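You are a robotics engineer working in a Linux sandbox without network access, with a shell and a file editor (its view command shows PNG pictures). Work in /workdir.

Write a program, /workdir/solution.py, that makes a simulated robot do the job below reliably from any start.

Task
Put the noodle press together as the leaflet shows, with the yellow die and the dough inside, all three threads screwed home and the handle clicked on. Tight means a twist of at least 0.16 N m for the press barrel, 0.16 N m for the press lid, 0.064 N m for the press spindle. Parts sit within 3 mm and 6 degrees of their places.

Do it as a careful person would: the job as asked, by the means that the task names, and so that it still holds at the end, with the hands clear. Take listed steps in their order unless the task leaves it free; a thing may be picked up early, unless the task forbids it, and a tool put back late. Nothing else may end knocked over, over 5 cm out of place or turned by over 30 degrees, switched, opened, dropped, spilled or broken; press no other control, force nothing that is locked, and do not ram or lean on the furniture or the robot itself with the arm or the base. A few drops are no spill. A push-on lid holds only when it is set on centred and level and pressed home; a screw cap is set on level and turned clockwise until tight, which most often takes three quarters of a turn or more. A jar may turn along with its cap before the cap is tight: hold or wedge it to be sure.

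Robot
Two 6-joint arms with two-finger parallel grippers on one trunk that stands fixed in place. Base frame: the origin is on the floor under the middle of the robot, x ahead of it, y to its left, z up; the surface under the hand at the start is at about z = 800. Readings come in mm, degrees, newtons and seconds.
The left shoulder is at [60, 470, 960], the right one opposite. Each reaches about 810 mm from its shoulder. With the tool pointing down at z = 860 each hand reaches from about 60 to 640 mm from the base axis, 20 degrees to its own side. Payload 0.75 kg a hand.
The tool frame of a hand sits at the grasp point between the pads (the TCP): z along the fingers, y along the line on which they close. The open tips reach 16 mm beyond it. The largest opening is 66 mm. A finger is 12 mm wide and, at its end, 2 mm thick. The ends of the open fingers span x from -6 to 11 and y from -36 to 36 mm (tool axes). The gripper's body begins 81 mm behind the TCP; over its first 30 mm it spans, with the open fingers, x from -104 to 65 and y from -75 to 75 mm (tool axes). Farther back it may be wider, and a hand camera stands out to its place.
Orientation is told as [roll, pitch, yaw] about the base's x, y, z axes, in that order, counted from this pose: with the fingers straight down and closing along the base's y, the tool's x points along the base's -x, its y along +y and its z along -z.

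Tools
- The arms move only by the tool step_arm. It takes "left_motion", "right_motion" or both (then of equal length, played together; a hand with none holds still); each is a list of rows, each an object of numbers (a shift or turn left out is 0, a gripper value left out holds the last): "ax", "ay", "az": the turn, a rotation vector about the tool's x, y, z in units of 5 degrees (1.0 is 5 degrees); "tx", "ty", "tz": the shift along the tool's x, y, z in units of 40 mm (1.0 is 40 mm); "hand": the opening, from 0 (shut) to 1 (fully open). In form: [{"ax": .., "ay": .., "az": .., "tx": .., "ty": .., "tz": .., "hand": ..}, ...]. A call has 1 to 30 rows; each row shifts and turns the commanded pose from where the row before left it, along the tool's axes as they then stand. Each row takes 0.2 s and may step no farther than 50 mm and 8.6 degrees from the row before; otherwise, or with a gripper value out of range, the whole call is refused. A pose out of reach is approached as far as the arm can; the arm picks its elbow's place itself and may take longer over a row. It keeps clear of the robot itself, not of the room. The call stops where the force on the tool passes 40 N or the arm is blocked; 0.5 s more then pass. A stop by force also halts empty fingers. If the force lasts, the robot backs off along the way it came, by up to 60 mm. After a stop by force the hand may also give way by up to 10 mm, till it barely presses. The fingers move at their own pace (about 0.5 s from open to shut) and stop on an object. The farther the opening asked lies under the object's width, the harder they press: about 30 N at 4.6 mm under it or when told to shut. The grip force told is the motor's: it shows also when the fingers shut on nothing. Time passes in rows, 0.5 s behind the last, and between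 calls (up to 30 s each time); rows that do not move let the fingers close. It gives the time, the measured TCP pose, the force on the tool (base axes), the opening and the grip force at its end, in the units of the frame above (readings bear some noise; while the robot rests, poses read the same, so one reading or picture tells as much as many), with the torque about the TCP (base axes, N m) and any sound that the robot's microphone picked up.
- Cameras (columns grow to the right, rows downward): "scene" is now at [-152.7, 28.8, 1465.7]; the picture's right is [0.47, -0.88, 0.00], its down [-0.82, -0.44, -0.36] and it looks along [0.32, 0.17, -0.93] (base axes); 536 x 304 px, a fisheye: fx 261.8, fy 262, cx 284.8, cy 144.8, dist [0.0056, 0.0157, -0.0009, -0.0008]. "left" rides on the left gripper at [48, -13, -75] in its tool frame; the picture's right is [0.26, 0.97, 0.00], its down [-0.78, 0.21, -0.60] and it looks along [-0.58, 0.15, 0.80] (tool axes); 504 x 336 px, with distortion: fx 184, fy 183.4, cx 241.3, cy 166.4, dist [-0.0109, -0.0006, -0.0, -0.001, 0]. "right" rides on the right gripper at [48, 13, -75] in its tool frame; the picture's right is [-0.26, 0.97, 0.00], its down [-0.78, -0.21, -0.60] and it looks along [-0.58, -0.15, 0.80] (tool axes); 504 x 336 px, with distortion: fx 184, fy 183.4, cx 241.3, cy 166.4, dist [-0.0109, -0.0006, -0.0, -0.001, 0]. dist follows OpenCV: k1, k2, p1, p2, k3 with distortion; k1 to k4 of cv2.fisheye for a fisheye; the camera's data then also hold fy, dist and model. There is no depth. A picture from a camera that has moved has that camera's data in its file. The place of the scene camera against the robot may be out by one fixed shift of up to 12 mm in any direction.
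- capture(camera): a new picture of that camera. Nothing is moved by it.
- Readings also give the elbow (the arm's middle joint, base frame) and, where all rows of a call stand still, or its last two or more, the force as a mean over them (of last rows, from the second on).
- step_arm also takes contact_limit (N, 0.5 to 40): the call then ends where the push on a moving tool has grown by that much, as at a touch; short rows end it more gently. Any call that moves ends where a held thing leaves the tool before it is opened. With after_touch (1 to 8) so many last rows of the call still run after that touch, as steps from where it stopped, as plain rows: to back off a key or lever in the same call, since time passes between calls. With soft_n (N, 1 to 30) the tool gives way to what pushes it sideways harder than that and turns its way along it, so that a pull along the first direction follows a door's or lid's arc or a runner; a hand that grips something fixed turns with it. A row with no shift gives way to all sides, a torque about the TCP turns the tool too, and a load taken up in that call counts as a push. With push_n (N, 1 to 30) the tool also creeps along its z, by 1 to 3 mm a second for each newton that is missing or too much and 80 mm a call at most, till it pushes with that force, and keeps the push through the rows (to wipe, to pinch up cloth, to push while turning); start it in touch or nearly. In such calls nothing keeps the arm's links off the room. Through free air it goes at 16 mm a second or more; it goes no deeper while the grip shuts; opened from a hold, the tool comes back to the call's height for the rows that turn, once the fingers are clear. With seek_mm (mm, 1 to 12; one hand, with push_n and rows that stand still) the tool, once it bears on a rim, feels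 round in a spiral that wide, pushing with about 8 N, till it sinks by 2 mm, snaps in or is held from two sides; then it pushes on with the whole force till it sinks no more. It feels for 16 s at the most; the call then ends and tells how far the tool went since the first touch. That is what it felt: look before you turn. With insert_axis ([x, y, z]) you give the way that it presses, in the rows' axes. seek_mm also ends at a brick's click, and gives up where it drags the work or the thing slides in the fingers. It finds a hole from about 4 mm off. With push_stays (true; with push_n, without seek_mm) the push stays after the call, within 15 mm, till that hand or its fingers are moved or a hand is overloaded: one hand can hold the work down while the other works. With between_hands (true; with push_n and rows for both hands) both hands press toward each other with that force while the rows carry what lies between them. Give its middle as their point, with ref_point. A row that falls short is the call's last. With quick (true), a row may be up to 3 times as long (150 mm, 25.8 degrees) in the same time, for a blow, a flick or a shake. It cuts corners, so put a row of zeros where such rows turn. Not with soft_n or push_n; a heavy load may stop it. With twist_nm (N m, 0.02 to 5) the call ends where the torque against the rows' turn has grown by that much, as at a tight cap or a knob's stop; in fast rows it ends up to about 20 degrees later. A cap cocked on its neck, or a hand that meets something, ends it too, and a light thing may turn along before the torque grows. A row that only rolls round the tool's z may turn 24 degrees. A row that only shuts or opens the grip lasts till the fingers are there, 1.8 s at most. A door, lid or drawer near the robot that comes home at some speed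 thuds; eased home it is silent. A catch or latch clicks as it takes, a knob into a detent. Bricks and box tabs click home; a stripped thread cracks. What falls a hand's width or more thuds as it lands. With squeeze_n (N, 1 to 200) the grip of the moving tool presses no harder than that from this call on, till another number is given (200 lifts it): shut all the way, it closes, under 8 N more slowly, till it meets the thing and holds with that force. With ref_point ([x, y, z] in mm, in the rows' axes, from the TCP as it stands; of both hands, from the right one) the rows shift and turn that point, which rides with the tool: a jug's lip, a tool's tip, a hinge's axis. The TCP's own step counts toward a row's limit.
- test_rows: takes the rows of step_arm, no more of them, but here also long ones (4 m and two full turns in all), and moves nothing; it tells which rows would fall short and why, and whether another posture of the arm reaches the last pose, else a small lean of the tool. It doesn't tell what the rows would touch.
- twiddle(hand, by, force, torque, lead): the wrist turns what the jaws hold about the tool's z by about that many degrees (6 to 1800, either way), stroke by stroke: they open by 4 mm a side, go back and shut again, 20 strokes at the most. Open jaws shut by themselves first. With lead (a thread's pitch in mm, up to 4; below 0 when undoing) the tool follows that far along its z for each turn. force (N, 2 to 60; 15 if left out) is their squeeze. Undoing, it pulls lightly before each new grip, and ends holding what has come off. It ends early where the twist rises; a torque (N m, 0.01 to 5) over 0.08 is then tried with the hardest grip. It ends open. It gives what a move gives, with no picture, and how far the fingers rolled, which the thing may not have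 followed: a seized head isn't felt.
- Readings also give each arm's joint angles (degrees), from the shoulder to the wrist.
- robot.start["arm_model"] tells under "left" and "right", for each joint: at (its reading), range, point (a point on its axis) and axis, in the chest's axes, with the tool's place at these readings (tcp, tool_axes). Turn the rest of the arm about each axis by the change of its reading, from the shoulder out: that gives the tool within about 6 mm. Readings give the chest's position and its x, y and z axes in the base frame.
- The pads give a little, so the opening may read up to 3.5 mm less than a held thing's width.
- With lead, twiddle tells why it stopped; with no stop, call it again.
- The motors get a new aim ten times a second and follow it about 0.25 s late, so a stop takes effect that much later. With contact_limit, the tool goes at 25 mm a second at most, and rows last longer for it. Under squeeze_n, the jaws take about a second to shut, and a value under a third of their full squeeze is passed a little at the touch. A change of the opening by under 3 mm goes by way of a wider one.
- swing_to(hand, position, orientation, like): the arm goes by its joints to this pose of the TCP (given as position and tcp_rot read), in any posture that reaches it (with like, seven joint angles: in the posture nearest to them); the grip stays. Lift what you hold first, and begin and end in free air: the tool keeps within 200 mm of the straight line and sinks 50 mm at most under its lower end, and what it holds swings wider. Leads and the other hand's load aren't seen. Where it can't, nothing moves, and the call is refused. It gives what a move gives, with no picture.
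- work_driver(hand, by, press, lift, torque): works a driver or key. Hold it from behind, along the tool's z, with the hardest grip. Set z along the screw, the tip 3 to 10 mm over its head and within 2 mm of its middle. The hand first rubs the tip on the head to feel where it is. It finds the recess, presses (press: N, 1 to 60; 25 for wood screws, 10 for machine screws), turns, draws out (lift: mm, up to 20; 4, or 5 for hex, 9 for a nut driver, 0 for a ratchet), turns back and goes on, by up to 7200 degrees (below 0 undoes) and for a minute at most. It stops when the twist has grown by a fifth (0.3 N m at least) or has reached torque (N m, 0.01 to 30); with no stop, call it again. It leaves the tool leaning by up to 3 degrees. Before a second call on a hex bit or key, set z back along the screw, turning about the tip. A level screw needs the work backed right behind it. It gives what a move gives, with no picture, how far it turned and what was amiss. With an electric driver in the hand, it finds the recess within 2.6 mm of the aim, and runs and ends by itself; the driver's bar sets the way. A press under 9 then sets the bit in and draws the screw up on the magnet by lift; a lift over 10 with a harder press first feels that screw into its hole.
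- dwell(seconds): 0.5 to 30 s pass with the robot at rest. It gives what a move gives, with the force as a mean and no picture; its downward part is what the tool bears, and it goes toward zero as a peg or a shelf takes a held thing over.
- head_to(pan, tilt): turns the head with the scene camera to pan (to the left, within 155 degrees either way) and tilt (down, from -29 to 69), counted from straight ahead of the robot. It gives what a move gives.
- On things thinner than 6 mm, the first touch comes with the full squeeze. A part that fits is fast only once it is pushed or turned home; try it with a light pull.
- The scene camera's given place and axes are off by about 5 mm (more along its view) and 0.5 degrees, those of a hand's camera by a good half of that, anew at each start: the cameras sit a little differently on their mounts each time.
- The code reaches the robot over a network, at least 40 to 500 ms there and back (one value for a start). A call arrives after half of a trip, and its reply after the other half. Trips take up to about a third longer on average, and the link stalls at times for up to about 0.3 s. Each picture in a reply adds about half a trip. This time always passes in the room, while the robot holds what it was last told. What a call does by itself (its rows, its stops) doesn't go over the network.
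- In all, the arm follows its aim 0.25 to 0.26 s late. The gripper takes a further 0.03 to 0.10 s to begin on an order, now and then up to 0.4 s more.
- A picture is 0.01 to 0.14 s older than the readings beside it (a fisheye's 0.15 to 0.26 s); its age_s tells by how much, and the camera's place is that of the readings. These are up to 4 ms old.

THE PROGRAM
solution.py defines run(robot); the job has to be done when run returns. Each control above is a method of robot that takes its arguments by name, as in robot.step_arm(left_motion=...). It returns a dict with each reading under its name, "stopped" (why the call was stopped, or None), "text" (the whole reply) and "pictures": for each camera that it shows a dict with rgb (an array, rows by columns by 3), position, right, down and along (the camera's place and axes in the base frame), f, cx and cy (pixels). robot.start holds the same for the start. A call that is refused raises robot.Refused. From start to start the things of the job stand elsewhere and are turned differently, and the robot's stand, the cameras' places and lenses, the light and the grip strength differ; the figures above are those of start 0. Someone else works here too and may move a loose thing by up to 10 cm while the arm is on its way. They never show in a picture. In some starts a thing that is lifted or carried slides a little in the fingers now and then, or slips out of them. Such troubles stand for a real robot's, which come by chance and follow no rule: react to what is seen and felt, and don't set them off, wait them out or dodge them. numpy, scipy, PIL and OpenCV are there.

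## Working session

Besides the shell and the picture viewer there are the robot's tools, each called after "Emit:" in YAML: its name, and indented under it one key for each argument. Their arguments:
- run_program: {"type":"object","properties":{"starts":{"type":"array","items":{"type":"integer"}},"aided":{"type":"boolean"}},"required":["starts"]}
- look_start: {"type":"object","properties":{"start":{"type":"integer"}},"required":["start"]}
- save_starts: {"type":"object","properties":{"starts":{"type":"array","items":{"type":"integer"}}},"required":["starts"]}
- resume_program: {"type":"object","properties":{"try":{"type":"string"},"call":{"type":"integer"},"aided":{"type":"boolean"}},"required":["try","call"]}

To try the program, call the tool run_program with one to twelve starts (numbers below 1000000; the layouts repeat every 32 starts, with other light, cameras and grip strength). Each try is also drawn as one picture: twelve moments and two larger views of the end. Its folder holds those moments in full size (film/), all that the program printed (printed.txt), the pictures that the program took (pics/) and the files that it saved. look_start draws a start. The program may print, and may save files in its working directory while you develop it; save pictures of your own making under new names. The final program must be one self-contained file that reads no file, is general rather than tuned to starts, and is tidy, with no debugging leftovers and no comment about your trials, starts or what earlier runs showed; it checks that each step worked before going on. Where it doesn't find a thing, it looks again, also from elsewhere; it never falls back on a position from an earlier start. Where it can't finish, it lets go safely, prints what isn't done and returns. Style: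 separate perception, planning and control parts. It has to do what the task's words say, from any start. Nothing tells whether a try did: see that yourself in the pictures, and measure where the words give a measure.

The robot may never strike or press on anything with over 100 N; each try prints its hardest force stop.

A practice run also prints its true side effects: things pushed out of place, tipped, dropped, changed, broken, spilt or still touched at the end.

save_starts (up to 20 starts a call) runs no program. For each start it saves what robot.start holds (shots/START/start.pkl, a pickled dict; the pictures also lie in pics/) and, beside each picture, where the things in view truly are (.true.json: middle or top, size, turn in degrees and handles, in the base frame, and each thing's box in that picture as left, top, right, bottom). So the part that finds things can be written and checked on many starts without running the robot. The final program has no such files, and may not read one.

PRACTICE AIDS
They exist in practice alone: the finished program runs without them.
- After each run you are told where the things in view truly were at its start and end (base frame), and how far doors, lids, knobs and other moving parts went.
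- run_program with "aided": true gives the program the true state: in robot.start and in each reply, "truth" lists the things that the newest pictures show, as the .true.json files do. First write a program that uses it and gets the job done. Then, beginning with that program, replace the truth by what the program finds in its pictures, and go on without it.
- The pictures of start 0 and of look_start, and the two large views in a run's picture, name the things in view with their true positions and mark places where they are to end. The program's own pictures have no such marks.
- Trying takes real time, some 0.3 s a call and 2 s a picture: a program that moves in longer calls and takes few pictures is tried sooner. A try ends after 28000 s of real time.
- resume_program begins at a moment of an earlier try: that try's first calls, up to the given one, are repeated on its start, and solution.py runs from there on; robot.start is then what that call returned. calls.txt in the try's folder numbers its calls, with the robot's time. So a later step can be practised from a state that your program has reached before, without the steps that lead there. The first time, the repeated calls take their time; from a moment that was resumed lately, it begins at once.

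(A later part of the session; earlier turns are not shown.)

```bash
cd /workdir; cat src/f_control.py
```

```text
# ======================================================================================
# Control
# ======================================================================================

def told_tool(reply, side):
    turned = Rotation.from_euler("xyz", reply[side + "_tcp_rot"], degrees=True).as_matrix()
    return pose(reply[side + "_position"], turned @ DOWN[:3, :3])


def row(step):
    return dict(zip(("tx", "ty", "tz", "ax", "ay", "az"), map(float, np.r_[step[:3] / 40, step[3:] / 5])))


STILL = {"tz": 0.0}


class Trouble(Exception):
    """Something went wrong that another attempt may mend."""


@dataclass
class Load:
    """A part in a hand."""
    part: Part
    pose: np.ndarray        # in the tool's frame
    width: float
    origin: np.ndarray      # where it was picked up

    @property
    def solids(self):
        return placed(self.part.solids, self.pose)

    @property
    def skin(self):
        return apply(self.pose, self.part.skin[::3])


class Hand:
    """Moves one arm to true poses, allowing for the calibration and for the friction of the joints."""
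    FRICTION = np.array([0.12, 0.58, 0.42, 0.14, 0.24, 0.08])
    SAG = np.array([0, -0.5, 0.2, 0, 0, 0])

    def __init__(self, robot, side, arm, calibration):
        self.robot, self.side, self.arm, self.calibration = robot, side, arm, calibration
        self.reach = Reach(side, calibration)
        self.band = self.FRICTION.copy()
        self.wound = np.zeros(6)        # where each joint is in its dead band, from -1 to 1
        self.load = None
        self.snapped = False            # whether a catch was heard to take
        self.read(robot.start)

    def read(self, reply):
        self.reply = reply
        self.q = self.sharpened(np.delete(reply[self.side + "_joint angles"], 2), told_tool(reply, self.side))
        self.opening = reply[self.side + "_opening"]
        self.force = np.array(reply[self.side + "_ft_force"])
        self.torque = np.array(reply[self.side + "_ft_torque"])
        self.snapped |= "snap" in str(reply.get("heard"))
        return reply

    def sharpened(self, q, tool):
        """Joint angles near q that agree with the tool's pose, which is told more finely."""
        scale = np.array([1, 1, 1, 2, 2, 2])
        here = self.arm.forward(q)
        jacobian = np.array([offset(here, self.arm.forward(q + 0.01 * e)) * scale for e in np.eye(6)]).T / 0.01
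        return q + np.linalg.solve(jacobian.T @ jacobian + 0.3 * np.eye(6), jacobian.T @ (offset(here, tool) * scale))

    @property
    def tool(self):
        return self.calibration.tool(self.side, self.q)

    def call(self, rows, **options):
        return self.read(self.robot.step_arm(**{self.side + "_motion": rows}, **options))

    def follow(self, path, rest=0, opening=None, **options):
        """Runs through a list of joint readings; False if the arm was stopped on the way."""
        begin, wound = self.q, self.wound
        previous, rows = begin, []
        aim = self.arm.forward(begin + self.SAG + self.band * wound)
        for q in path:
            change = q - previous
            wound = np.where(np.abs(change) > 0.02, np.sign(change), wound)
            goal = self.arm.forward(q + self.SAG + self.band * wound)
            step = offset(aim, goal)
            count = int(np.ceil(max(norm(step[:3]) / 49, norm(step[3:]) / 8.4, 1e-9)))
            for k in range(count):
                part = offset(aim, goal) / (count - k)
                rows.append(row(part))
                aim = nudge(aim, part)
            previous = q
        rows += [STILL] * rest
        if opening is not None:
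            rows[0] = dict(rows[0], hand=float(opening / MAX_OPENING))
        for first in range(0, len(rows), 30):
            reply = self.call(rows[first:first + 30], **options)
            if reply["stopped"] or any("out of reach" in key for key in reply):
                self.wound = np.zeros(6)
                return False
        self.note_lag(begin, path[-1], wound)
        return True

    def note_lag(self, begin, goal, wound):
        """Joints that moved are at the edge of their dead band; the others are somewhere inside it."""
        moved, swung = self.q - begin, np.abs(wound - self.wound)
        if np.abs(moved).max() < 8:
            beyond = np.clip((self.q - goal) * wound, -0.4, 0.4) + 0.03
            self.band = np.clip(self.band - 0.12 * beyond * swung, 0.3 * self.FRICTION, 2 * self.FRICTION)
        inside = np.clip(wound + (goal - self.q) / self.band, -1, 1)
        self.wound = np.where((np.abs(moved) > 0.05) & (moved * wound > 0), wound, inside)

    def line(self, goal, pace=30.0, turn_pace=6.0):
        """Joint readings along the straight way to a true pose, or None if it leaves the arm's reach."""
        start = self.tool
        step = offset(start, goal)
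        count = int(np.ceil(max(norm(step[:3]) / pace, norm(step[3:]) / turn_pace, 1e-9)))
        path = [self.calibration.joints(self.side, nudge(start, step * (k + 1) / count)) for k in range(count)]
        return None if any(q is None for q in path) else path

    def slide(self, goal, pace=30.0, **options):
        path = self.line(goal, pace)
        return path is not None and self.follow(path, **options)

    def feel(self, goal, force):
        """Moves to a pose unless it meets something; the joints' friction also stops it, so each stop is put to the test."""
        for _ in range(8):
            if self.slide(goal, 3, contact_limit=force) or norm(left := (goal - self.tool)[:3, 3]) < 2:
                return True
            if self.bears(4 * unit(left)):
                break
        return False

    def bears(self, way):
        """Whether the hand fails to follow a short way further; if so, the strain is taken off again."""
        start = self.tool
        self.slide(pose(way) @ start, 4)
        if (self.tool - start)[:3, 3] @ unit(way) > 1.2:
            return False
        self.call([row(np.r_[-way @ start[:3, :3], 0, 0, 0])])
        return True

    def approach(self, goal):
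        """Glides in along the tool's axis in ever shorter legs; False if it meets something well before the goal."""
        if self.slide(goal @ shift(z=-25), 12):
            all(self.feel(goal @ shift(z=-gap), 6) for gap in (10, 3, 0))
        return self.near(goal)

    def near(self, goal):
        return norm(offset(goal, self.tool)[:3] / [4, 5, 4.5]) < 1

    def drag(self, way):
        """Slides what the hand holds along the counter, and then lets the arm's spring relax; gives how far it went."""
        start, asked = self.tool[:3, 3], np.zeros(3)
        for _ in range(4):
            left = (start + way - self.tool[:3, 3]) * [1, 1, 0]
            if norm(left) < 4:
                break
            if not self.slide(pose(left) @ self.tool, 8, rest=1):
                return self.tool[:3, 3] - start
            asked += left
        went = (self.tool[:3, 3] - start) * [1, 1, 0]
        self.slide(pose(went - asked) @ self.tool, 8, rest=1)
        return went

    def withdraw(self, way):
        """Backs off along a way (in the base frame), as far as the arm reaches."""
        for share in (1, 0.75, 0.5, 0.25):
            if self.reach.joints(pose(share * way) @ self.tool) is not None:
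                return self.slide(pose(share * way) @ self.tool, 15, rest=1)
        return False

    def press(self, force, rows=2, **options):
        """Pushes straight down with that force."""
        self.call([STILL] * rows, push_n=force, insert_axis=(-self.tool[2, :3]).tolist(), **options)
        self.wound = np.zeros(6)
        return self.reply

    def roll(self, angle, pace=23.0, pitch=0.0, **options):
        """Turns the wrist, clockwise as seen from behind, and follows a thread of that pitch; gives how far it turned."""
        before, count = self.q[5], max(1, int(np.ceil(abs(angle) / pace - 1e-6)))
        if self.call([row(np.array([0, 0, pitch / 360, 0, 0, 1]) * angle / count)] * count, **options)["stopped"]:
            self.wound = np.zeros(6)
        return self.arm.mirror * (self.q[5] - before)

    def travel(self, corners, pace=40.0):
        """Moves by the joints through those postures; False if the arm was stopped or did not get there."""
        path = []
        for a, b in zip([self.q] + corners, corners):
            if np.abs(b - a).max() > 0.01:
                path += self.reach.between(a, b, pace, eased=True)
        if path and not self.follow(path, rest=1):
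            return False
        if np.abs(self.q - corners[-1]).max() > 20:
            goal = self.arm.forward(corners[-1] + self.SAG)
            turned = Rotation.from_matrix(goal[:3, :3] @ DOWN[:3, :3].T).as_euler("xyz", degrees=True)
            try:
                self.read(self.robot.swing_to(hand=self.side, position=goal[:3, 3].tolist(), orientation=turned.tolist(),
                                              like=np.insert(corners[-1], 2, 0).tolist()))
            except self.robot.Refused:
                return False
            self.wound = np.zeros(6)
        return np.abs(self.q - corners[-1]).max() <= 20

    def open_to(self, width, **options):
        return self.call([{"hand": float(np.clip(width / MAX_OPENING, 0, 1))}], **options)

    def look(self):
        picture = self.robot.capture(camera=self.side)["pictures"][self.side]
        self.q = self.sharpened(self.q, told_pose(picture) @ inv(self.calibration.mounts[self.side]))
        return View(picture, self.calibration.camera(self.side, self.q), placed(fingers(self.opening), self.tool))


class Body:
    """Brings the arms where they are wanted, one at a time, and uses their cameras to keep the scene true."""
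    SIDES = {"right": -1, "left": 1}
    FIRST_VIEWS = {"left": ((290, 30), (230, 35), (200, 20), (200, 45), (200, 30)),
                   "right": ((300, 45), (240, 45), (220, 35), (220, 55), (220, 45))}

    def __init__(self, robot):
        self.robot = robot
        reply = robot.dwell(seconds=1)
        arms = {side: Arm(side, robot.start) for side in self.SIDES}
        pictures = {side: robot.capture(camera=side)["pictures"][side] for side in self.SIDES}
        mounts = {side: inv(told_tool(reply, side)) @ told_pose(pictures[side]) for side in self.SIDES}
        self.calibration = Calibration(arms, mounts)
        for side in self.SIDES:
            self.calibration.set_mount(side, *fit_mount([(pictures[side], reply[side + "_opening"])], mounts[side]))
        self.hands = {side: Hand(robot, side, arms[side], self.calibration) for side in self.SIDES}
        self.scene = Scene(self.calibration)
        self.out = set(self.SIDES)      # the arms that are not parked
        self.head_shift = np.eye(4)

    def go(self, hand, q):
        """Travels to a posture round the things; False if there is no way."""
        load = hand.load and hand.load.skin
        corners = q is not None and hand.reach.route(hand.q, q, hand.opening, self.scene.obstacles(), load)
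        if corners and not hand.travel(corners):
            raise Trouble("the arm was stopped on its way")
        return bool(corners)

    def reach(self, hand, tool):
        if not self.go(hand, hand.reach.joints(tool)):
            raise Trouble("there is no way for the arm")

    def park(self, but=None):
        for side in sorted(self.out - {but}):
            self.reach(self.hands[side], pose((270, 470 * self.SIDES[side], 1130), DOWN))
            self.out.remove(side)

    def hand(self, side):
        """The hand of that side, once the other is out of its way."""
        self.park(but=side)
        self.out.add(side)
        return self.hands[side]

    def head_view(self, pan=8):
        self.park()
        self.robot.head_to(pan=pan, tilt=46)
        self.robot.dwell(seconds=0.5)
        picture = self.robot.capture(camera="scene")["pictures"]["scene"]
        return View(picture, self.head_shift @ told_pose(picture))

    def view(self, hand, target, distance, slant=33.0, earlier=(), screens=()):
        """A view of a point, from another side than the earlier views; None if the hand gets to no such place."""
        sights = [unit(target - view.eye) for view in earlier]
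        postures = hand.reach.viewpoints(target, distance, self.scene.obstacles(), list(screens), hand.q, sights, slant)
        return hand.look() if any(self.go(hand, q) for q in islice(postures, 4)) else None

    def overview(self, hand):
        """Views of the hand's half of the counter from high up, with the readings at which they were taken."""
        shots = []
        for y, lean in ((420, -10), (420, 22), (170, 22), (170, -10)):
            if self.go(hand, hand.reach.joints(pose((290, y * self.SIDES[hand.side], 1140), aimed(0, lean)))):
                shots.append((hand.look(), hand.q))
        return shots

    def sight_press(self, hand, view):
        """Finds the press in a hand's newest view and corrects the calibration by it.

        Gives its fit; if it is not found, that is the known pose with no score.
        """
        calibration = self.calibration
        fit = self.scene.find_press(view, placed(hand.load.solids, hand.tool) if hand.load else [])
        seen = inv(view.camera) @ fit.pose
        if fit.score < STAND.sure:
            return Fit(self.scene.stand)
        if not calibration.observe(hand.side, hand.q, seen, fit.information):
            if fit.score < STAND.sure + 0.1 or fit.share < 0.3:
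                return Fit(self.scene.stand)
            calibration.set_stand(fit.pose, 8, 4)
            calibration.loosen_arm(hand.side, 0.3)
            calibration.observe(hand.side, hand.q, seen, fit.information)
        view.move(calibration.camera(hand.side, hand.q))
        return Fit(calibration.weighed(view.camera @ seen, fit.information), fit.score)

    def find_stand(self):
        """Looks for the stand with the head's camera; gives the view that shows it."""
        for pan in (8, -15, 30):
            head = self.head_view(pan)
            stand = find_large(head, STAND, tiles((200, 650), (-300, 600), 150, COUNTER), 75)
            if stand.score > STAND.sure - 0.1:
                self.calibration.set_stand(stand.pose, 10, 4)
                return head
        raise Trouble("the stand is not to be seen")

    def calibrate(self, hand):
        """Views the stand from several sides; gives the views with their readings."""
        shots, sightings = [], 0
        for distance, slant in self.FIRST_VIEWS[hand.side] * 2:
            view = self.view(hand, apply(self.scene.stand, 70 * Z), distance, slant, [view for view, _ in shots])
            if view is not None:
                shots.append((view, hand.q))
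                sightings += self.sight_press(hand, view).score > 0
            if sightings == 5:
                return shots
        if sightings < 2:
            raise Trouble(f"the {hand.side} hand's camera does not find the stand")
        return shots

    def survey(self):
        """Finds the stand, calibrates the arms on it, maps the counter and finds the things on it."""
        scene, head = self.scene, self.find_stand()
        first = scene.stand[:3, 3]
        leaflet = find_large(head, LEAFLET, tiles((400, 800), (200, 700), 100, COUNTER), 50, scene.things())
        if leaflet.score > LEAFLET.sure:
            scene.places[LEAFLET] = leaflet.pose
        shots = {side: self.overview(self.hand(side)) + self.calibrate(self.hands[side]) for side in self.SIDES}
        for side in self.SIDES:
            for view, q in shots[side]:
                view.move(self.calibration.camera(side, q))
        views = [view for side in self.SIDES for view, _ in shots[side]]
        if norm(scene.stand[:3, 3] - first) < 28:
            self.head_shift = pose(scene.stand[:3, 3] - first)
            head.move(self.head_shift @ head.camera)
            scene.places = {part: self.head_shift @ where for part, where in scene.places.items()}
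        scene.ground = Ground(views, scene.things(), scene.stand)
        wide = [view for side in self.SIDES for view, _ in shots[side][:4]]
        scene.take_stock(PARTS, [head] + wide, [head] + views)
        scene.take_stock([HOLDER], [head], [head] + views)

    def search(self, part):
        """Looks for a part all over the counter."""
        views = [self.head_view()] + [view for side in self.SIDES for view, _ in self.overview(self.hand(side))]
        self.scene.take_stock([part], views, views)
        if part not in self.scene.places:
            raise Trouble(f"the {part.name} is not to be seen")

    def inspect(self, hand, part):
        """Looks closely at a loose part from two sides; gives the views, or None if it is not where it was."""
        scene, views = self.scene, []
        where = scene.places[part]
        middle, screens = part.middle(where), scene.things(part)
        for distance in (230, 180):
            views += filter(None, [self.view(hand, middle, distance, earlier=views, screens=screens)])
        if not views:
            raise Trouble(f"the camera does not get near the {part.name}")
        fit = examine(part, views, np.r_[middle[:2], max(part.lowest(where), COUNTER)], 60, screens, guesses=[where])
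        if fit.score > part.sure and scene.possible(part, fit.pose):
            scene.places[part] = settled(part, fit.pose, views, screens)
            return views if norm(part.middle(fit.pose) - middle) < 35 else None
        del scene.places[part]
        return None
```

```bash
cd /workdir; cat src/b_models.py; cat src/d_scene.py
```

```text
# ======================================================================================
# Models of the things and of the robot
# ======================================================================================

COUNTER = 800.0
BOARD = 10.0        # the thickness of the boards
DOWN = pose(rotation=np.diag([-1.0, 1.0, -1.0]))
PINCH = shift(1, 0, 11)     # where the fingertips bear, in the tool's frame
SIDEWAYS = pose(rotation=np.array([Y, Z, X]).T)
LEG = [(-72, 0), (72, 0), (72, 8), (30, 62), (-30, 62), (-72, 8)]


@dataclass(frozen=True, eq=False)
class Grip:
    """A way to hold a part: the tool's pose in the part's frame, and the width between the fingers."""
    tool: np.ndarray
    width: float
    cost: float


def grips(height, width, leans, rise=0.0, frame=np.eye(4), cost=0.0):
    """Grips across the axis at a height, the tool leaning from the axis.

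    A leaning grip sits higher by rise, and its tips reach past the axis so that the part cannot squirt out.
    """
    return [Grip(frame @ shift(np.sign(lean) * width / 9 * ramp(abs(lean), 0, 45), 0, height + rise * ramp(abs(lean), 0, 45))
                 @ turn(Y, -lean) @ DOWN @ inv(PINCH), width, cost + abs(lean) / 90 + 0.4 * (lean < 0)) for lean in leans]


@dataclass(frozen=True, eq=False)
class Part:
    """A thing on the counter. It stands on z = 0; a part of the press has its axis along z, the way it goes in."""
    name: str
    solids: list
    sure: float             # the score from which a fit to the pictures is believed
    tilts: tuple = (0,)     # at which it may come to rest
    turns: float = 0.0      # the range of turns about its axis that look different
    grips: list = ()        # the first is the plain one from above

    @cached_property
    def skin(self):
        return np.vstack([solid.skin(max(7, solid.ball[1] / 8)) for solid in self.solids])

    @cached_property
    def height(self):
        return self.skin[:, 2].max()

    def middle(self, where):
        return apply(where, Z * self.height / 2)

    def upended(self, where):
        return where @ shift(z=self.height) @ turn(X, 180)

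    def lowest(self, where):
        return apply(where, self.skin)[:, 2].min()

    def resting(self, tilted, bearing=0.0):
        """The pose in which it rests on z = 0 with its middle over the origin."""
        where = turn(Z, bearing) @ turn(X, tilted) @ shift(z=-self.height / 2)
        return shift(z=-self.lowest(where)) @ where

    @cached_property
    def postures(self):
        """Resting poses, close enough together to find any other from."""
        radius = np.linalg.norm(self.skin - Z * self.height / 2, axis=1).max()
        found = []
        for angle in self.tilts:
            span = 360 if angle % 180 else self.turns
            count = np.radians(span) * radius / 9 * (1 if self.turns else np.sin(np.radians(angle)))
            bearings = np.linspace(-span / 2, span / 2, max(1, round(count)), endpoint=False)
            found += [self.resting(angle, bearing) for bearing in bearings]
        return found


LEANS = (0, 15, 30, 40, 50, 60, -15, -30, -45)
STEEP = (75, 90, -60, -90)
BACKWARDS = (110, 125, 140, -115, -135)

STAND = Part("stand", [Solid("red", 62, 70, polygon=rounded_rectangle(85, 40, 12)),
                       Solid("red", 69.6, 83.6, polygon=LEG, frame=SIDEWAYS, ribs=True),
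                       Solid("red", -83.6, -69.6, polygon=LEG, frame=SIDEWAYS, ribs=True),
                       Solid("steel", 70, 82, 21.7, bore=16.1)],
             0.55, turns=180, grips=grips(79.5, 43.4, (0, 15, 30), rise=3))
PLATE_RIM = STAND.solids[0].edges(np.zeros(3), 25)[0]
DIE = Part("die", [Solid("yellow", 0, 6.8, 15.2), Solid("yellow", 6.8, 15.5, 22, fillet=0.2)],
           0.55, (0, 24, 90, 156, 180), grips=grips(14.5, 44, LEANS) + grips(12, 44, STEEP + BACKWARDS))
BARREL = Part("barrel", [Solid("steel", 0, 89, 25.5, bore=22.6), Solid("steel", 89, 100.3, 25.5, bore=22.6)],
              0.5, (0, 12, 90), grips=grips(78, 51.2, LEANS + STEEP, rise=-14) + grips(36, 51.2, BACKWARDS))
DOUGH = Part("dough", [Solid("beige", 0, 49.3, 20.4, fillet=2.7)],
             0.45, (0, 22, 48, 70, 90), grips=grips(43, 41, LEANS + STEEP, rise=-4))
PISTON = Part("piston", [Solid("black", 0, 10.7, 22.3, fillet=0.2), Solid("black", 10.7, 23, 11.3, fillet=0.5)],
              0.4, (0, 21, 90, 138, 180),
              grips=grips(20, 22, LEANS, rise=2.5) + grips(7, 44, STEEP + BACKWARDS + (45, -45), cost=1))
LID = Part("lid", [Solid("red", 0, 17.3, 29.1), Solid("red", 17.3, 31.6, 12.6, bore=6.7)],
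           0.45, (0, 15, 90, 140, 180),
           grips=grips(27.5, 26, LEANS, rise=3) + grips(10, 59.2, STEEP + BACKWARDS + (45, -45), cost=1))
SPINDLE = Part("spindle", [Solid("steel", 0, 63, 5.8), Solid("steel", 63, 78.5, 12.5), Solid("steel", 78.5, 92, 4.9)],
               0.36, (0, 84), grips=grips(69, 26, LEANS + STEEP + BACKWARDS, rise=1.5))
HANDLE = Part("handle", [Solid("black", 0, 31.6, 11.8, fillet=0.5),
                         Solid("brown", -56.5, 56.5, 7.8, frame=shift(z=24) @ SIDEWAYS, fillet=3.5)],
              0.38, (0, 90, 180), turns=180,
              grips=grips(20, 24, LEANS + BACKWARDS, rise=2) + [
                  grip for roll, flip in product((-90, 90), (0, 180))
                  for grip in grips(2, 16, (0, 30), frame=shift(26, 0, 24) @ turn(X, roll) @ turn(Z, flip), cost=1.5)])
PARTS = (DIE, LID, HANDLE, BARREL, DOUGH, PISTON, SPINDLE)      # the plainest to see first

LEAFLET = Part("leaflet", [Solid("white", -210, 210, polygon=face, frame=turn(Z, -90) @ SIDEWAYS, ribs=True)
                           for face in (rectangle(-96, 96, 0, 1), [(-96, 0), (-95, 0), (39, 265), (38, 265)])],
               0.4, turns=30)
HOLDER = Part("holder", [Solid("white", 0, 30, 12, bore=6)], 0.3)


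@dataclass(frozen=True)
class Thread:
    """How a part is screwed on."""
    pitch: float
    binding: float          # the twist (N m) at which running it down ends
    tight: float            # the twist to which it is then tightened
    wrench: Grip            # the grip for that


@dataclass(frozen=True)
class Step:
    """A step of the leaflet. Levels are those of the part's foot over the counter."""
    part: Part
    rim: float              # where it may first touch the press
    rest: float             # where it rests once it is set on
    home: float             # where it ends
    leeway: float           # by how much it may be higher than rest and still count as set on
    thread: Thread = None

    @property
    def inside(self):
        """Whether the part goes into the barrel."""
        return self.rim - self.rest > 20

    @property
    def hover(self):
        """The level at which it is lined up; a part that goes inside is hard to tell from the barrel's mouth near it."""
        return self.rim + (36 if self.inside else 20)

    def entered(self, where, within):
        """Whether a part at that pose in the stand's frame has gone on; where its level cannot tell, it has to be centred."""
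        return where[2, 3] < self.rest + self.leeway and (self.rest + self.leeway < self.rim or norm(where[:2, 3]) < within)

    def holds(self, fit):
        """Whether a fit in the stand's frame shows the part set on: centred, upright and low enough."""
        middle = self.part.middle(fit.pose)
        return (fit.score > 0.25 and norm(middle[:2]) < 4 and tilt(fit.pose) < 8
                and self.home - 5 < fit.pose[2, 3] < self.rest + min(self.leeway, 5) + 1)


STEPS = (Step(DIE, 82, 76, 76, 3),
         Step(BARREL, 92, 79, 70, 4, Thread(3, 0.22, 0.35, BARREL.grips[0])),
         Step(DOUGH, 170, 92, 92, 60),
         Step(PISTON, 170, 142, 142, 20),
         Step(LID, 170, 167, 158, 3, Thread(3, 0.18, 0.35, grips(10, 59.2, [0])[0])),
         Step(SPINDLE, 189, 187, 167, 4.5, Thread(5, 0.1, 0.16, SPINDLE.grips[0])),
         Step(HANDLE, 259, 248, 245, 5))
HANDHOLDS = {STAND: STAND.grips, BARREL: grips(28, 51.2, (0, 15, 30), frame=shift(z=70))}     # for sliding the press

MAX_OPENING = 66.0

# One finger in the tool's frame, with y counted from its inner face, and the rest of the gripper.
FINGER = [Hull([(8, 0.3, 17.5), (-2, 0.1, 17), (8, 2.3, 16), (-2, 2.3, 16), (17, 24, -30), (18, 4, -30),
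                (-26, 6.5, -50), (-22, 22, -50), (17, 30, -50), (18, 6, -50)]),
          Hull([(17, 4, -30), (17, 24, -30), (25, 5, -39), (25, 25, -39), (29, 6, -47), (29, 26, -47),
                (29, 6, -56), (29, 26, -56), (24, 8, -80), (24, 30, -80), (-25, 6.5, -50), (-22, 26, -50),
                (-18, 10, -80), (-18, 30, -80)])]
PALM = [box(-32, 30, -75, 75, -115, -78), box(-108, -32, -24, 24, -148, -90), box(30, 68, -28, 28, -115, -70),
        box(-30, 45, -35, 35, -215, -115)]
# The three edges of a finger that its camera sees against the room.
FINGER_EDGES = [((6.0, 0.4, 17.5), (0.1, 0.2, 17.0), 6), ((-3.4, 0.5, 12.8), (-18.7, 4.7, -30.0), 24),
                ((8.6, 1.9, 14.9), (12.4, 12.5, -6.1), 16)]
BASE_FRONT = 182.0
TRUNK = [box(-300, 125, -560, 560, 700, 900), box(-300, BASE_FRONT, -620, 620, 700, 815)]
MIRROR = np.diag([1.0, -1.0, 1.0, 1.0])


def fingers(opening):
    one = placed(FINGER, shift(y=max(opening, 0) / 2))
    return one + placed(one, MIRROR)


class Arm:
    """Kinematics of one arm as its motors tell them."""

    def __init__(self, side, start):
        model = start["arm_model"][side]
        points = np.array(model["point"]) + start["chest position"]
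        self.shoulder, elbow, wrist = points[1], points[3], points[5]
        self.upper, self.fore = norm(elbow - self.shoulder), norm(wrist - elbow)
        self.hand = norm(np.array(model["tcp"]) + start["chest position"] - wrist)
        self.mirror = np.sign(model["axis"][0][2])
        forward = rot(Z * self.mirror * model["at"][0])[:, 0]
        upper = elbow - self.shoulder
        self.crank = np.degrees(np.arctan2(upper @ forward, upper[2])) - model["at"][1]
        self.low, self.high = np.delete(np.array(model["range"]), 2, axis=0).T

    def links(self, q):
        """The elbow, the wrist and the tool's pose."""
        base = rot(Z * self.mirror * q[0])
        elbow = self.shoulder + base @ rot(Y * (q[1] + self.crank))[:, 2] * self.upper
        fore = base @ rot(Y * (q[1] + q[2]))
        wrist = elbow + fore[:, 2] * self.fore
        tool = fore @ rot(Z * self.mirror * q[3]) @ rot(Y * q[4]) @ rot(Z * self.mirror * q[5])
        return elbow, wrist, pose(wrist + tool[:, 2] * self.hand, tool)

    def forward(self, q):
        return self.links(q)[2]

    def inverse(self, tool):
        """Joint angles with the elbow up and the forearm least rolled; None beyond the arm's length."""
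        wrist = tool[:3, 3] - tool[:3, 2] * self.hand - self.shoulder
        span = norm(wrist)
        if not 120 < span < self.upper + self.fore - 0.5:
            return None
        base = heading(wrist)
        raised = np.degrees(np.arccos((self.upper ** 2 + span ** 2 - self.fore ** 2) / (2 * self.upper * span)))
        bent = np.degrees(np.arccos((span ** 2 - self.upper ** 2 - self.fore ** 2) / (2 * self.upper * self.fore)))
        shoulder, elbow = angle_between(wrist, Z) - raised - self.crank, bent + self.crank
        rest = (rot(Z * base) @ rot(Y * (shoulder + elbow))).T @ tool[:3, :3]
        roll, pitch, spin = heading(rest[:, 2]), angle_between(rest[:, 2], Z), heading([-rest[2, 0], rest[2, 1]])
        if abs(roll) > 90 and pitch < 60:
            roll, pitch, spin = wrap(roll + 180), -pitch, wrap(spin + 180)
        return np.array([self.mirror * base, shoulder, elbow, self.mirror * roll, pitch, self.mirror * spin])

    def room(self, q):
        """How far the joints are from their ends and the elbow from being stretched."""
        return min((q - self.low).min(), (self.high - q).min(), q[2] - self.crank - 12)

    def loads(self, q):
        """Rough torques of the arm's weight on the shoulder and the elbow (N m)."""
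        elbow, wrist, tool = self.links(q)
        ahead = rot(Z * self.mirror * q[0])[:, 0]
        masses = np.array([0.8, 0.8, 0.9]) * 9.81e-3
        levers = np.array([(self.shoulder + elbow) / 2, (elbow + wrist) / 2, wrist + 80 * tool[:3, 2]]) @ ahead
        return np.array([masses @ (levers - self.shoulder @ ahead), masses[1:] @ (levers[1:] - elbow @ ahead)])


# ======================================================================================
# Perception: what stands where
# ======================================================================================

def tiles(xs, ys, step, level=COUNTER + BOARD / 2):
    """The middles of the squares that cover a stretch of the counter."""
    return [np.array([x, y, level]) for x in np.arange(*xs, step) + step / 2 for y in np.arange(*ys, step) + step / 2]


def find_large(view, part, centres, reach, screens=()):
    """The best fit of a large upright thing in a single view."""
    fits = [refine([view], part.solids, fit.pose, (15, 15, 5, 0.7, 0.7, 5), (6, 4, 3, 2, 1, 0.8), screens)
            for fit in distinct(part, search(view, part, centres, reach, screens), 3, 1)]
    return max(fits, key=lambda fit: fit.score, default=Fit(np.eye(4)))


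def levelled(part, where):
    """A pose made truly upright if it is nearly so."""
    return about(apply(where, Z * 0.8 * part.height), swing(where[:3, 2], Z)) @ where if tilt(where) < 5.5 else where


def settled(part, where, views, screens):
    """A fitted pose with the right end up, for the parts whose ends look much alike."""
    if part is BARREL and tilt(where) > 60 and thread_on_top(views, where, screens) < 0:
        where = part.upended(where)
    if part in (BARREL, DOUGH) and tilt(where) > 110:
        where = part.upended(where)
    return levelled(part, where)


def refit_held(view, part, tool, held, screens):
    """The fit of a part between the fingers, where it may have slid or swung; its pose is in the tool's frame."""
    solids, fits = placed(part.solids, inv(PINCH) @ held), []
    for slid in [np.eye(4)] + [shift(z=down) @ turn(Y, swung) for down in (0, 7) for swung in (0, -14, 14, -32, 32)][1:]:
        fits.append(refine([view], solids, tool @ PINCH @ slid, (2.5, 0.6, 2.5, 1.5, 4, 1.5), (3, 2, 1.5, 1, 0.8), screens))
        if fits[0].score > part.sure + 0.1:
            break
    best = max(fits, key=lambda fit: fit.score * (1 if fit is fits[0] else 0.8))
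    return Fit(inv(tool) @ best.pose @ inv(PINCH) @ held, best.score, best.share)


class Ground:
    """A map of the counter from the hands' views: where it is bare or plain, and where its front edge runs."""
    CELL = 4.0
    XS, YS = np.arange(132, 780, CELL), np.arange(-520, 760, CELL)

    def __init__(self, views, screens, stand):
        self.cells = np.stack(np.meshgrid(self.XS, self.YS, [COUNTER + 3], indexing="ij"), -1)[:, :, 0]
        lights, edges = [], []
        for view in views:
            light, uv = blur(view.rgb.max(2).astype(np.float32), 0.7), view.project(self.cells)
            hidden = (sample(view.covered(view.screens + screens), uv) > 0) | ((uv < 0) | (uv > view.size - 1)).any(-1)
            hidden |= (self.cells - view.eye) @ view.camera[:3, 2] < 20
            lights.append(np.ma.array(sample(light / np.percentile(light, 97), uv), mask=hidden))
            steep = np.linalg.norm(np.dstack(gradients(blur(view.lab, 0.7))), axis=2)
            edges.append(np.ma.array(cv2.dilate(sample(steep, uv), np.ones((3, 3))), mask=hidden))
        lights = np.ma.stack(lights)
        middling = np.ma.median(lights, 0)
        known = np.float32(~np.ma.getmaskarray(middling))
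        filled = np.where(known, middling.filled(0), (blur(middling.filled(0) * known, 4) + 1e-3) / (blur(known, 4) + 1e-3))
        self.bright = cv2.morphologyEx(np.uint8(filled > 0.5), cv2.MORPH_OPEN, np.ones((3, 3)))

        darkening = np.ma.clip(np.ma.log((lights[:, :-2] + 0.05) / (lights[:, 2:] + 0.05)), -0.3, 0.3)
        darkening = darkening[:, :, np.abs(self.YS - 100) < 400].mean((0, 2)).filled(0) * (self.XS[1:-1] < stand[0, 3] - 50)
        self.edge = max(self.XS[1:-1][np.flatnonzero(darkening >= 0.75 * darkening.max())[-1]], BASE_FRONT + 10)
        self.bright[self.XS < self.edge + 8] = 0
        self.rooms = self._extents(self.bright == 0)
        self.plains = self._extents(np.ma.median(np.ma.stack(edges), 0).filled(np.inf) < 5)

    def _extents(self, mask):
        """For each cell, how far the mask reaches round it."""
        return self.CELL * cv2.distanceTransform(np.pad(np.uint8(mask), 1), cv2.DIST_L2, 5)[1:-1, 1:-1]

    def level_spots(self, radius):
        """Places on the counter or on a board that are plain that far round."""
        ahead = self.cells[..., 0]
        spots = np.dstack([self.cells[..., :2], COUNTER + BOARD * self.bright])
        wanted = (self.plains > radius) & (ahead > max(self.edge + 35, BASE_FRONT + 60)) & (ahead < self.edge + 360)
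        return spots[::3, ::3][wanted[::3, ::3]]

    def _at(self, image, points):
        return image[tuple(np.clip(np.round((points[..., k] - steps[0]) / self.CELL).astype(int), 0, len(steps) - 1)
                           for k, steps in enumerate((self.XS, self.YS)))]

    def room(self, points, overhang=0.0):
        """How far the bare counter reaches round the points."""
        return np.minimum(self._at(self.rooms, points), points[..., 0] - self.edge + overhang)

    def floor(self, points, part, where):
        """The height of the floor under the points, judged by a part that rests on it or on a board."""
        on_board = self._at(self.bright, apply(where, part.skin)).mean() > 0.6 and not 8 < tilt(where) < 70
        return part.lowest(where) + BOARD * self._at(self.bright, points) * (not on_board)


class Scene:
    """What is known of the things on the counter."""
    DOUBT = 0.04        # a thing seen from afar may score that much less

    def __init__(self, calibration):
        self.calibration = calibration
        self.places = {}        # loose things: their poses
        self.fitted = {}        # parts on the press: their poses in the stand's frame
        self.fast = []          # those of them that are screwed home
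        self.ground = None

    @property
    def stand(self):
        return self.calibration.stand()

    def landmark(self):
        """The stand and what is fast on it, in the stand's frame."""
        return STAND.solids + [solid for part in self.fast for solid in placed(part.solids, self.fitted[part])]

    def others(self, *without):
        """The solids of all things but the landmark."""
        poses = {**self.places, **{part: self.stand @ where for part, where in self.fitted.items() if part not in self.fast}}
        return [solid for part, where in poses.items() if part not in without for solid in placed(part.solids, where)]

    def things(self, *without):
        return placed(self.landmark(), self.stand) + self.others(*without)

    def obstacles(self, *without):
        """What to keep clear of on the way: the things, what lies low on the counter, and what stands at its back."""
        if self.ground is None:
            return self.things(*without) + [box(0, 1500, -1500, 1500, 0, COUNTER + 112)]
        return self.things(*without) + [box(0, 1500, -1500, 1500, 0, COUNTER + 28),
                                        box(self.ground.edge + 470, 1500, -1500, 1500, 0, COUNTER + 300)]

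    def find_press(self, view, carried):
        """The fit of the landmark in a view; the search widens till it is found."""
        stand, landmark, screens, fits = self.stand, self.landmark(), self.others() + carried, []
        for guess in (lambda: stand, lambda: search_stand(view, STAND.solids, stand, 36),
                      lambda: find_large(view, STAND, [stand[:3, 3]], 120, carried).pose):
            where = guess()
            fits.append(refine([view], landmark, where @ turn(Z, 180 * (where[:3, 0] @ stand[:3, 0] < 0)), screens=screens))
            if fits[-1].score > STAND.sure + 0.15:
                break
        return max(fits, key=lambda fit: fit.score)

    def track(self, part, view, where):
        """Where a part that is being screwed on stands now, or None."""
        screens = placed(self.landmark(), self.stand)
        fit = refine([view], part.solids, where, (4, 4, 3, 0.7, 0.7, 10), (5, 3, 2, 1.5, 1, 0.8), screens)
        return pose(levelled(part, fit.pose)[:3, 3], where) if fit.score > 0.3 else None

    def find_on_press(self, step, view, seat):
        """The fit of a part that was set on, in the stand's frame; seat is the stand's pose in that view."""
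        part, spin = step.part, pose(rotation=self.fitted[step.part])
        screens = placed(self.landmark(), seat) + self.others(*self.fitted)
        levels = [step.home] if step.inside else np.linspace(step.home, step.rim, int((step.rim - step.home) / 7) + 2)
        fits = [refine([view], part.solids, seat @ shift(z=level) @ spin, (1.5, 1.5, 4, 3, 3, 10), (3, 2, 1.5, 1, 0.8), screens)
                for level in levels]
        best = max(fits, key=lambda fit: fit.score)
        return Fit(inv(seat) @ best.pose, best.score, best.share)

    def take_stock(self, parts, searched, views):
        for part in parts:
            fit = self.find(part, searched, views)
            if fit.score > part.sure - self.DOUBT:
                self.places[part] = settled(part, fit.pose, views, self.things(part))

    def find(self, part, searched, views):
        """Looks for a part all over the counter: the searched views name places, and all views judge them."""
        screens, tried, best = self.things(part), [], Fit(np.eye(4))
        for view in searched:
            size = 180 if view.fisheye else 120
            centres = tiles((self.ground.edge - 10, self.ground.edge + 440), (-460, 660), size) + [apply(self.stand, 70 * Z)]
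            centres = np.array(centres)[view.shows(np.array(centres)) | view.fisheye]
            fits = search(view, part, centres, size / 2, screens) if len(centres) else []
            first = len(tried)
            for fit in fits:
                middle = part.middle(fit.pose)
                if len(tried) >= first + (5 if view.fisheye else 3) or fit.score < 0.4 * fits[0].score:
                    break
                if any(norm(middle - other) < 40 for other in tried):
                    continue
                tried.append(middle)
                seeing = witnesses(part, fit.pose, views, screens)
                if len(seeing) > 1:
                    fit = examine(part, seeing, np.r_[middle[:2], part.lowest(fit.pose)], 30, screens, slack=3)
                    if fit.score > best.score and self.possible(part, fit.pose):
                        best = fit
                    if best.score > part.sure + 0.12:
                        return best
            if best.score > part.sure - self.DOUBT:
                break
        return best

    def possible(self, part, where):
        """Whether the part could be there: not sunk into the counter or into another thing."""
        middle = part.middle(where)[None]
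        return part.lowest(where) > COUNTER - 16 and all(solid.distance(middle)[0] > 0 for solid in self.things(part))
```

```bash
cd /workdir; cat dev/why.py dev/mc.py dev/t6.py dev/l dev/ed.py; ls; ls dev
```

```text
from t6 import *
from collections import Counter
def why(sc,pl,step):
    part=step.part; w=sc.places[part]; things=sc.things(part); rests=pl.rests(part); print('rests',[(round(float(c),1),s[:2].astype(int).tolist()) for c,s in rests[:14]])
    for side in('left','right'):
      for g in part.grips:
        C=Counter()
        for end,spin in product([w]+[part.upended(w)]*(part is DOUGH),pl.TURNS[::12] if part is HANDLE else pl.TURNS):
            gr=Grasp(side,end@spin,g); t=gr.tool
            if t[2,2]>-0.3 or abs(t[2,1])>0.45: continue
            if not fits_round(part,g): C['F']+=1; continue
            e=pl.reaches[side].effort(t,t@shift(z=-STANDOFF),shift(z=20)@t)
            if np.isinf(e): C['e']+=1; continue
            c=[pl.reaches[side].crowding(t@shift(z=-b),o,things,lambda p:sc.ground.floor(p,part,w)) for b,o in((0,gr.opening),(20,gr.opening),(45,66))]
            if np.isinf(c).any():
                c2=[pl.reaches[side].crowding(t@shift(z=-b),o,[],lambda p:sc.ground.floor(p,part,w)) for b,o in((0,gr.opening),(20,gr.opening),(45,66))]
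                C['floor' if np.isinf(c2).any() else 'things']+=1
            else: C['ok']+=1
        if set(C)-{'e'}: print(side[0],f"w{g.width:.0f} {tilt(g.tool@DOWN)*np.sign(g.tool[0,2]+1e-9):.0f}",dict(C),*(('set',f"{pl.setting_on(side,step,g.tool,g.width)[0]:.1f}",'put',f"{pl.putting_down(side,part,g.tool,g.width,rests)[0]:.1f}") if C['ok'] else ()),end=' | ')
    print()
if __name__=='__main__':
    sc,pl,S=scene_of(sys.argv[1],int(sys.argv[2])); why(sc,pl,next(s for s in STEPS if s.part.name==sys.argv[3]))
from why import *
import random
rng=np.random.default_rng(int(sys.argv[1])); N=int(sys.argv[2])
for k in range(N):
    run=rng.choice(['024_start13','024_start3','024_start17','024_start6','025_start9','025_start12'])
    S=shots(run); i=next(i for i,s in enumerate(S) if 'die' in s.get('fitted',{}))
    sc,pl,S=scene_of(run,i)
    step=STEPS[rng.integers(7)]; part=step.part
    before=STEPS[:STEPS.index(step)]
    sc.fitted={s.part:shift(z=s.home) for s in before}; sc.fast=[s.part for s in before if s.thread]
    for s in before+(step,): sc.places.pop(s.part,None)
    t=rng.choice([a for a in part.tilts]+[0])
    while True:
        p=np.array([rng.uniform(sc.ground.edge+20,620),rng.uniform(-380,590),800+10*rng.integers(2)])
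        w=pose(p)@part.resting(t,rng.uniform(0,360))
        if min(norm(p[:2]-[60,470]),norm(p[:2]-[60,-470]))<700 and clearance(apply(w,part.skin),sc.things()).min()>12: break
    sc.places[part]=w; msg=[]; t0=time.process_time(); ok=False
    for leg in range(5):
        c,g=pl.direct(step); direct=True
        if c>3.5:
            c2,g2=pl.relay(part)
            if c2+2<c: c,g,direct=c2,g2,False
        if g is None:
            msg.append('NONE'); pickle.dump((run,i,step.part.name,{p.name:x for p,x in sc.places.items()}),open(f'/tmp/mc_{sys.argv[1]}_{k}.pkl','wb')); break
        msg.append(f"{'D' if direct else 'R'}{c:.1f}{g.side[0]}{tilt(g.grip.tool@DOWN)*np.sign(g.grip.tool[0,2]+1e-9):.0f}")
        if direct: ok=True; break
        del sc.places[part]; _,w2=pl.putting_down(g.side,part,g.grip.tool,g.grip.width,pl.rests(part)); sc.places[part]=w2; msg.append(f"t{tilt(w2):.0f}")
    print('ok  ' if ok else 'FAIL',k,run[9:],part.name,f"t{t} hd{heading(w[:3,2]):.0f}",p.astype(int),f"r{min(norm(p[:2]-[60,470]),norm(p[:2]-[60,-470])):.0f}",*msg,f"{time.process_time()-t0:.0f}s",flush=True)
from sh import *
def scene_of(run,i):
    d=sorted(glob.glob(f'/workdir/runs/{run}*'))[0]; S=shots(run); C=pickle.load(open(d+'/cal.pkl','rb'))
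    arms={h:Arm(h,C['start']) for h in('left','right')}; cal=Calibration(arms,C['mounts']); cal.state=C['state']; s=S[i]
    cal.set_stand(s['stand'],1,1); sc=Scene(cal); P={**PART,'leaflet':LEAFLET,'holder':HOLDER}
    sc.places={P[n]:w for n,w in s['places'].items()}; sc.fitted={P[n]:w for n,w in s['fitted'].items()}; sc.fast=[P[n] for n in s['fast']]
    g=sc.ground=Ground.__new__(Ground); g.__dict__.update(C['ground']); g.edge=max(g.edge,192); g.bright[g.XS<g.edge+8]=0; g.rooms=g.CELL*cv2.distanceTransform(np.pad(1-g.bright,1),cv2.DIST_L2,5)[1:-1,1:-1]
    if not hasattr(g,'plains'):
        k=next(i for i,s in enumerate(S) if 'die' in s.get('places',{}))
        vs=[View(s['pic'],cal.camera(s['cam'],s['q']),placed(fingers(s['opening']),cal.tool(s['cam'],s['q']))) for s in S[:k] if 'q' in s]
        sc.ground=Ground(vs,placed(STAND.solids,S[k]['stand'])+placed(LEAFLET.solids,S[k]['places']['leaflet']),S[k]['stand'])
    return sc,Planner(sc,{h:Reach(h,cal) for h in arms}),S
def G(g): return 'none' if g is None else f"{g.side} w{g.grip.width} lean{tilt(g.grip.tool@DOWN):.0f} tool-tilt{tilt(g.tool@DOWN):.0f} hd{heading(g.tool[:3,2]):.0f}"
if __name__=='__main__':
    for r in('023_start12','023_start14','023_start17'):
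        sc,pl,S=scene_of(r,21)
        for h in(STAND,BARREL):
            t=time.process_time(); p=pl.dragging(h); print(r,sc.stand[:2,3],pl.site_cost(sc.stand[:3,3]),p and (G(p[0]),p[1],pl.site_cost(sc.stand[:3,3]+p[1])),time.process_time()-t)
    sc,pl,S=scene_of('023_start13',84); t=time.process_time(); c,g=pl.relay(HANDLE); print(c,G(g),time.process_time()-t)
    c,w=pl.putting_down(g.side,HANDLE,g.grip.tool,24,pl.rests(HANDLE)); print(c,w[:3,3],tilt(w),heading(w[:3,0])); sc.places[HANDLE]=w; c,g=pl.direct(STEPS[-1]); print(c,G(g))
#!/bin/bash
# l RUN [width]: log without approach legs, routes and press positions
/workdir/dev/lg.sh $1 400 | grep -v 'contact: 6} .* o [0-9.]* [0-9.]* $\|^.\{0,5\}route [0-9]' | sed 's/ at\[.*//' | cut -c1-${2:-190}
import glob
def sub(old,new,count=1):
    hits=[f for f in glob.glob('/workdir/src/*.py')+['/workdir/dev/trace.py'] if old in open(f).read()]
    assert len(hits)==1,(hits,old)
    s=open(hits[0]).read(); assert s.count(old)==count,(s.count(old),old)
    open(hits[0],'w').write(s.replace(old,new))
def between(a,b,new):
    hits=[f for f in glob.glob('/workdir/src/*.py') if a in open(f).read()]
    assert len(hits)==1,(hits,a)
    s=open(hits[0]).read(); assert s.count(a)==1,a; i=s.index(a); j=s.index(b,i) if b else len(s)
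    open(hits[0],'w').write(s[:i]+new+s[j:])
dev
pics
runs
shots
solution.py
src
src_024
src_025
start0
__pycache__
build.py
cal0.py
ck
col0.py
crop.py
data.py
det0.py
det1.py
det2.py
dl.py
ed.py
fing.pkl
fing.py
fing2.py
fit0.py
fitshape.py
geo0.py
geo1.pkl
geo1.py
l
lay.py
lg.sh
lib.py
m.png
m0.png
m1.png
map0.py
mc.py
mc1.txt
mont.py
sh.py
shape.pkl
shape2.py
shape3.py
show.py
t1.py
t2.py
t3.py
t4.py
t5.py
t6.py
t7.py
t8.py
tab.py
tab.txt
trace.py
v0.py
why.py
```

```bash
cd /workdir/dev; export OMP_NUM_THREADS=1; python3 why.py 026_start14 -1 handle; grep FAIL mc1.txt | cut -c1-110; cat sh.py | head -20
```

```text
rests [(0.4, [492, 284]), (0.4, [456, 320]), (0.5, [492, 356]), (0.8, [456, 500]), (0.9, [456, 548]), (0.9, [456, 596]), (1.0, [456, 644]), (1.1, [492, 680]), (1.2, [456, 716]), (1.2, [504, 728]), (1.3, [528, 248]), (1.3, [552, 728]), (1.4, [528, 320]), (1.4, [408, 500])]
r w24 0 {'ok': 2} set inf put inf | r w24 15 {'ok': 2} set inf put inf | r w24 30 {'ok': 2} set inf put inf | r w24 40 {'ok': 2} set inf put inf | r w24 50 {'ok': 2} set inf put inf | r w24 60 {'floor': 2} | r w24 -15 {'ok': 2} set inf put inf | r w24 -30 {'ok': 2} set inf put inf | r w24 -45 {'floor': 1, 'ok': 1} set inf put inf | 
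FAIL 12 dough t22 hd-166 [544 141 810] r585 NONE 9s
FAIL 17 handle t0 hd0 [615 355 810] r567 NONE 5s
FAIL 17 handle t90 hd-160 [558 207 800] r563 NONE 1s
FAIL 9 spindle t84 hd115 [ 225 -198  800] r318 NONE 20s
FAIL 6 lid t180 hd-27 [ 397 -249  800] r403 NONE 1s
FAIL 6 die t90 hd10 [ 544 -316  810] r508 NONE 1s
FAIL 13 piston t138 hd-149 [606  64 800] r681 NONE 6s
FAIL 6 dough t90 hd-69 [312 -25 800] r512 NONE 8s
FAIL 6 handle t0 hd0 [ 575 -165  800] r599 NONE 0s
FAIL 9 handle t90 hd-103 [ 604 -123  810] r645 NONE 1s
FAIL 9 die t180 hd61 [398 484 800] r339 NONE 5s
FAIL 13 handle t90 hd43 [516 -31 810] r633 NONE 0s
FAIL 13 handle t90 hd104 [504 -69 810] r598 NONE 1s
FAIL 9 handle t0 hd0 [511  15 800] r640 NONE 8s
FAIL 12 handle t0 hd0 [ 587 -116  800] r635 NONE 0s
FAIL 12 spindle t84 hd158 [367 416 810] r312 NONE 13s
FAIL 13 lid t180 hd44 [333 182 810] r397 NONE 5s
FAIL 9 die t180 hd-144 [ 541 -152  800] r577 NONE 1s
FAIL 9 lid t180 hd-50 [538 -57 810] r632 NONE 4s
FAIL 17 spindle t84 hd119 [256 147 810] r378 NONE 18s
FAIL 12 handle t0 hd0 [ 611 -122  800] r652 NONE 0s
FAIL 9 spindle t84 hd-25 [588  22 810] r692 NONE 4s
FAIL 6 handle t0 hd0 [505 -42 810] r618 NONE 4s
FAIL 17 die t0 hd0 [601 257 800] r582 NONE 11s
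FAIL 9 piston t180 hd113 [309 239 810] r340 NONE 4s
FAIL 6 piston t90 hd77 [529 148 810] r568 NONE 15s
FAIL 17 die t156 hd19 [373 494 800] r315 NONE 6s
FAIL 3 handle t0 hd0 [585 -36 810] r682 NONE 4s
FAIL 17 piston t138 hd3 [478 211 810] r492 NONE 5s
FAIL 9 die t180 hd111 [ 230 -155  800] r358 NONE 4s
FAIL 13 spindle t84 hd-67 [432  27 800] r579 NONE 12s
FAIL 17 piston t21 hd86 [493 518 810] r436 NONE 18s
FAIL 17 die t180 hd50 [617 242 810] r602 NONE 3s
FAIL 12 dough t48 hd64 [586  52 800] r672 NONE 5s
FAIL 9 barrel t90 hd-13 [513 -54 800] r615 NONE 3s
FAIL 9 die t24 hd-107 [526  31 810] r640 NONE 15s
FAIL 13 handle t0 hd0 [358  91 800] r482 NONE 7s
FAIL 6 handle t0 hd0 [ 451 -138  810] r513 NONE 0s
FAIL 6 die t0 hd0 [390 154 800] r457 NONE 11s
FAIL 13 handle t180 hd149 [367 417 800] r312 NONE 2s
FAIL 3 die t90 hd-14 [611 216 810] r607 NONE 3s
FAIL 17 spindle t84 hd89 [ 542 -274  800] r521 NONE 8s
FAIL 3 handle t90 hd88 [491  46 810] r604 NONE 1s
FAIL 12 handle t90 hd-120 [618 211 800] r615 NONE 1s
FAIL 12 lid t140 hd-26 [601 -60 800] r679 NONE 0s
FAIL 13 dough t90 hd179 [618 117 800] r660 NONE 7s
"""sh.py RUN i j k ... [raw] [z=half_mm]: shots with their fits -> dev/m.png"""
from lib import *
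def unp(d):
    s=Solid.__new__(Solid); s.__dict__.update(d); return s
def shots(run): return pickle.load(open(sorted(glob.glob(f'/workdir/runs/{run}*'))[0]+'/shots.pkl','rb'))
def vw(s):
    if 'camera' not in s: return View(s['pic'],told_pose(s['pic']))
    return View(s['pic'],s['camera'],placed(fingers(s['opening']),s['tool']))
if __name__=='__main__':
    S=shots(sys.argv[1]); ims=[]; idx=[int(a) for a in sys.argv[2:] if a.lstrip('-').isdigit()]
    zoom=[float(a[2:]) for a in sys.argv if a.startswith('z=')]
    for i in idx:
        s=S[i]; v=vw(s); sc=1.25 if len(idx)>1 else 2.4
        M=np.array([[sc,0,sc/2-.5],[0,sc,sc/2-.5]]); size=(int(v.size[0]*sc),int(v.size[1]*sc))
        if zoom and s['fits']:
            n,sol,w=s['fits'][-1 if 'first' not in sys.argv else 0]; sol=[unp(d) for d in sol]
            c=apply(v.camera@w,np.mean([x.ball[0] for x in sol],0)); uv=v.project(c); k=200/(zoom[0]*v.focal[0]/norm(c-v.eye))
            M=np.array([[k,0,200-k*uv[0]],[0,k,200-k*uv[1]]]); size=(400,400)
        im=cv2.warpAffine((255*(v.rgb/255.)**.7).astype(np.uint8),M,size,flags=cv2.INTER_CUBIC)
        if 'raw' not in sys.argv:
```

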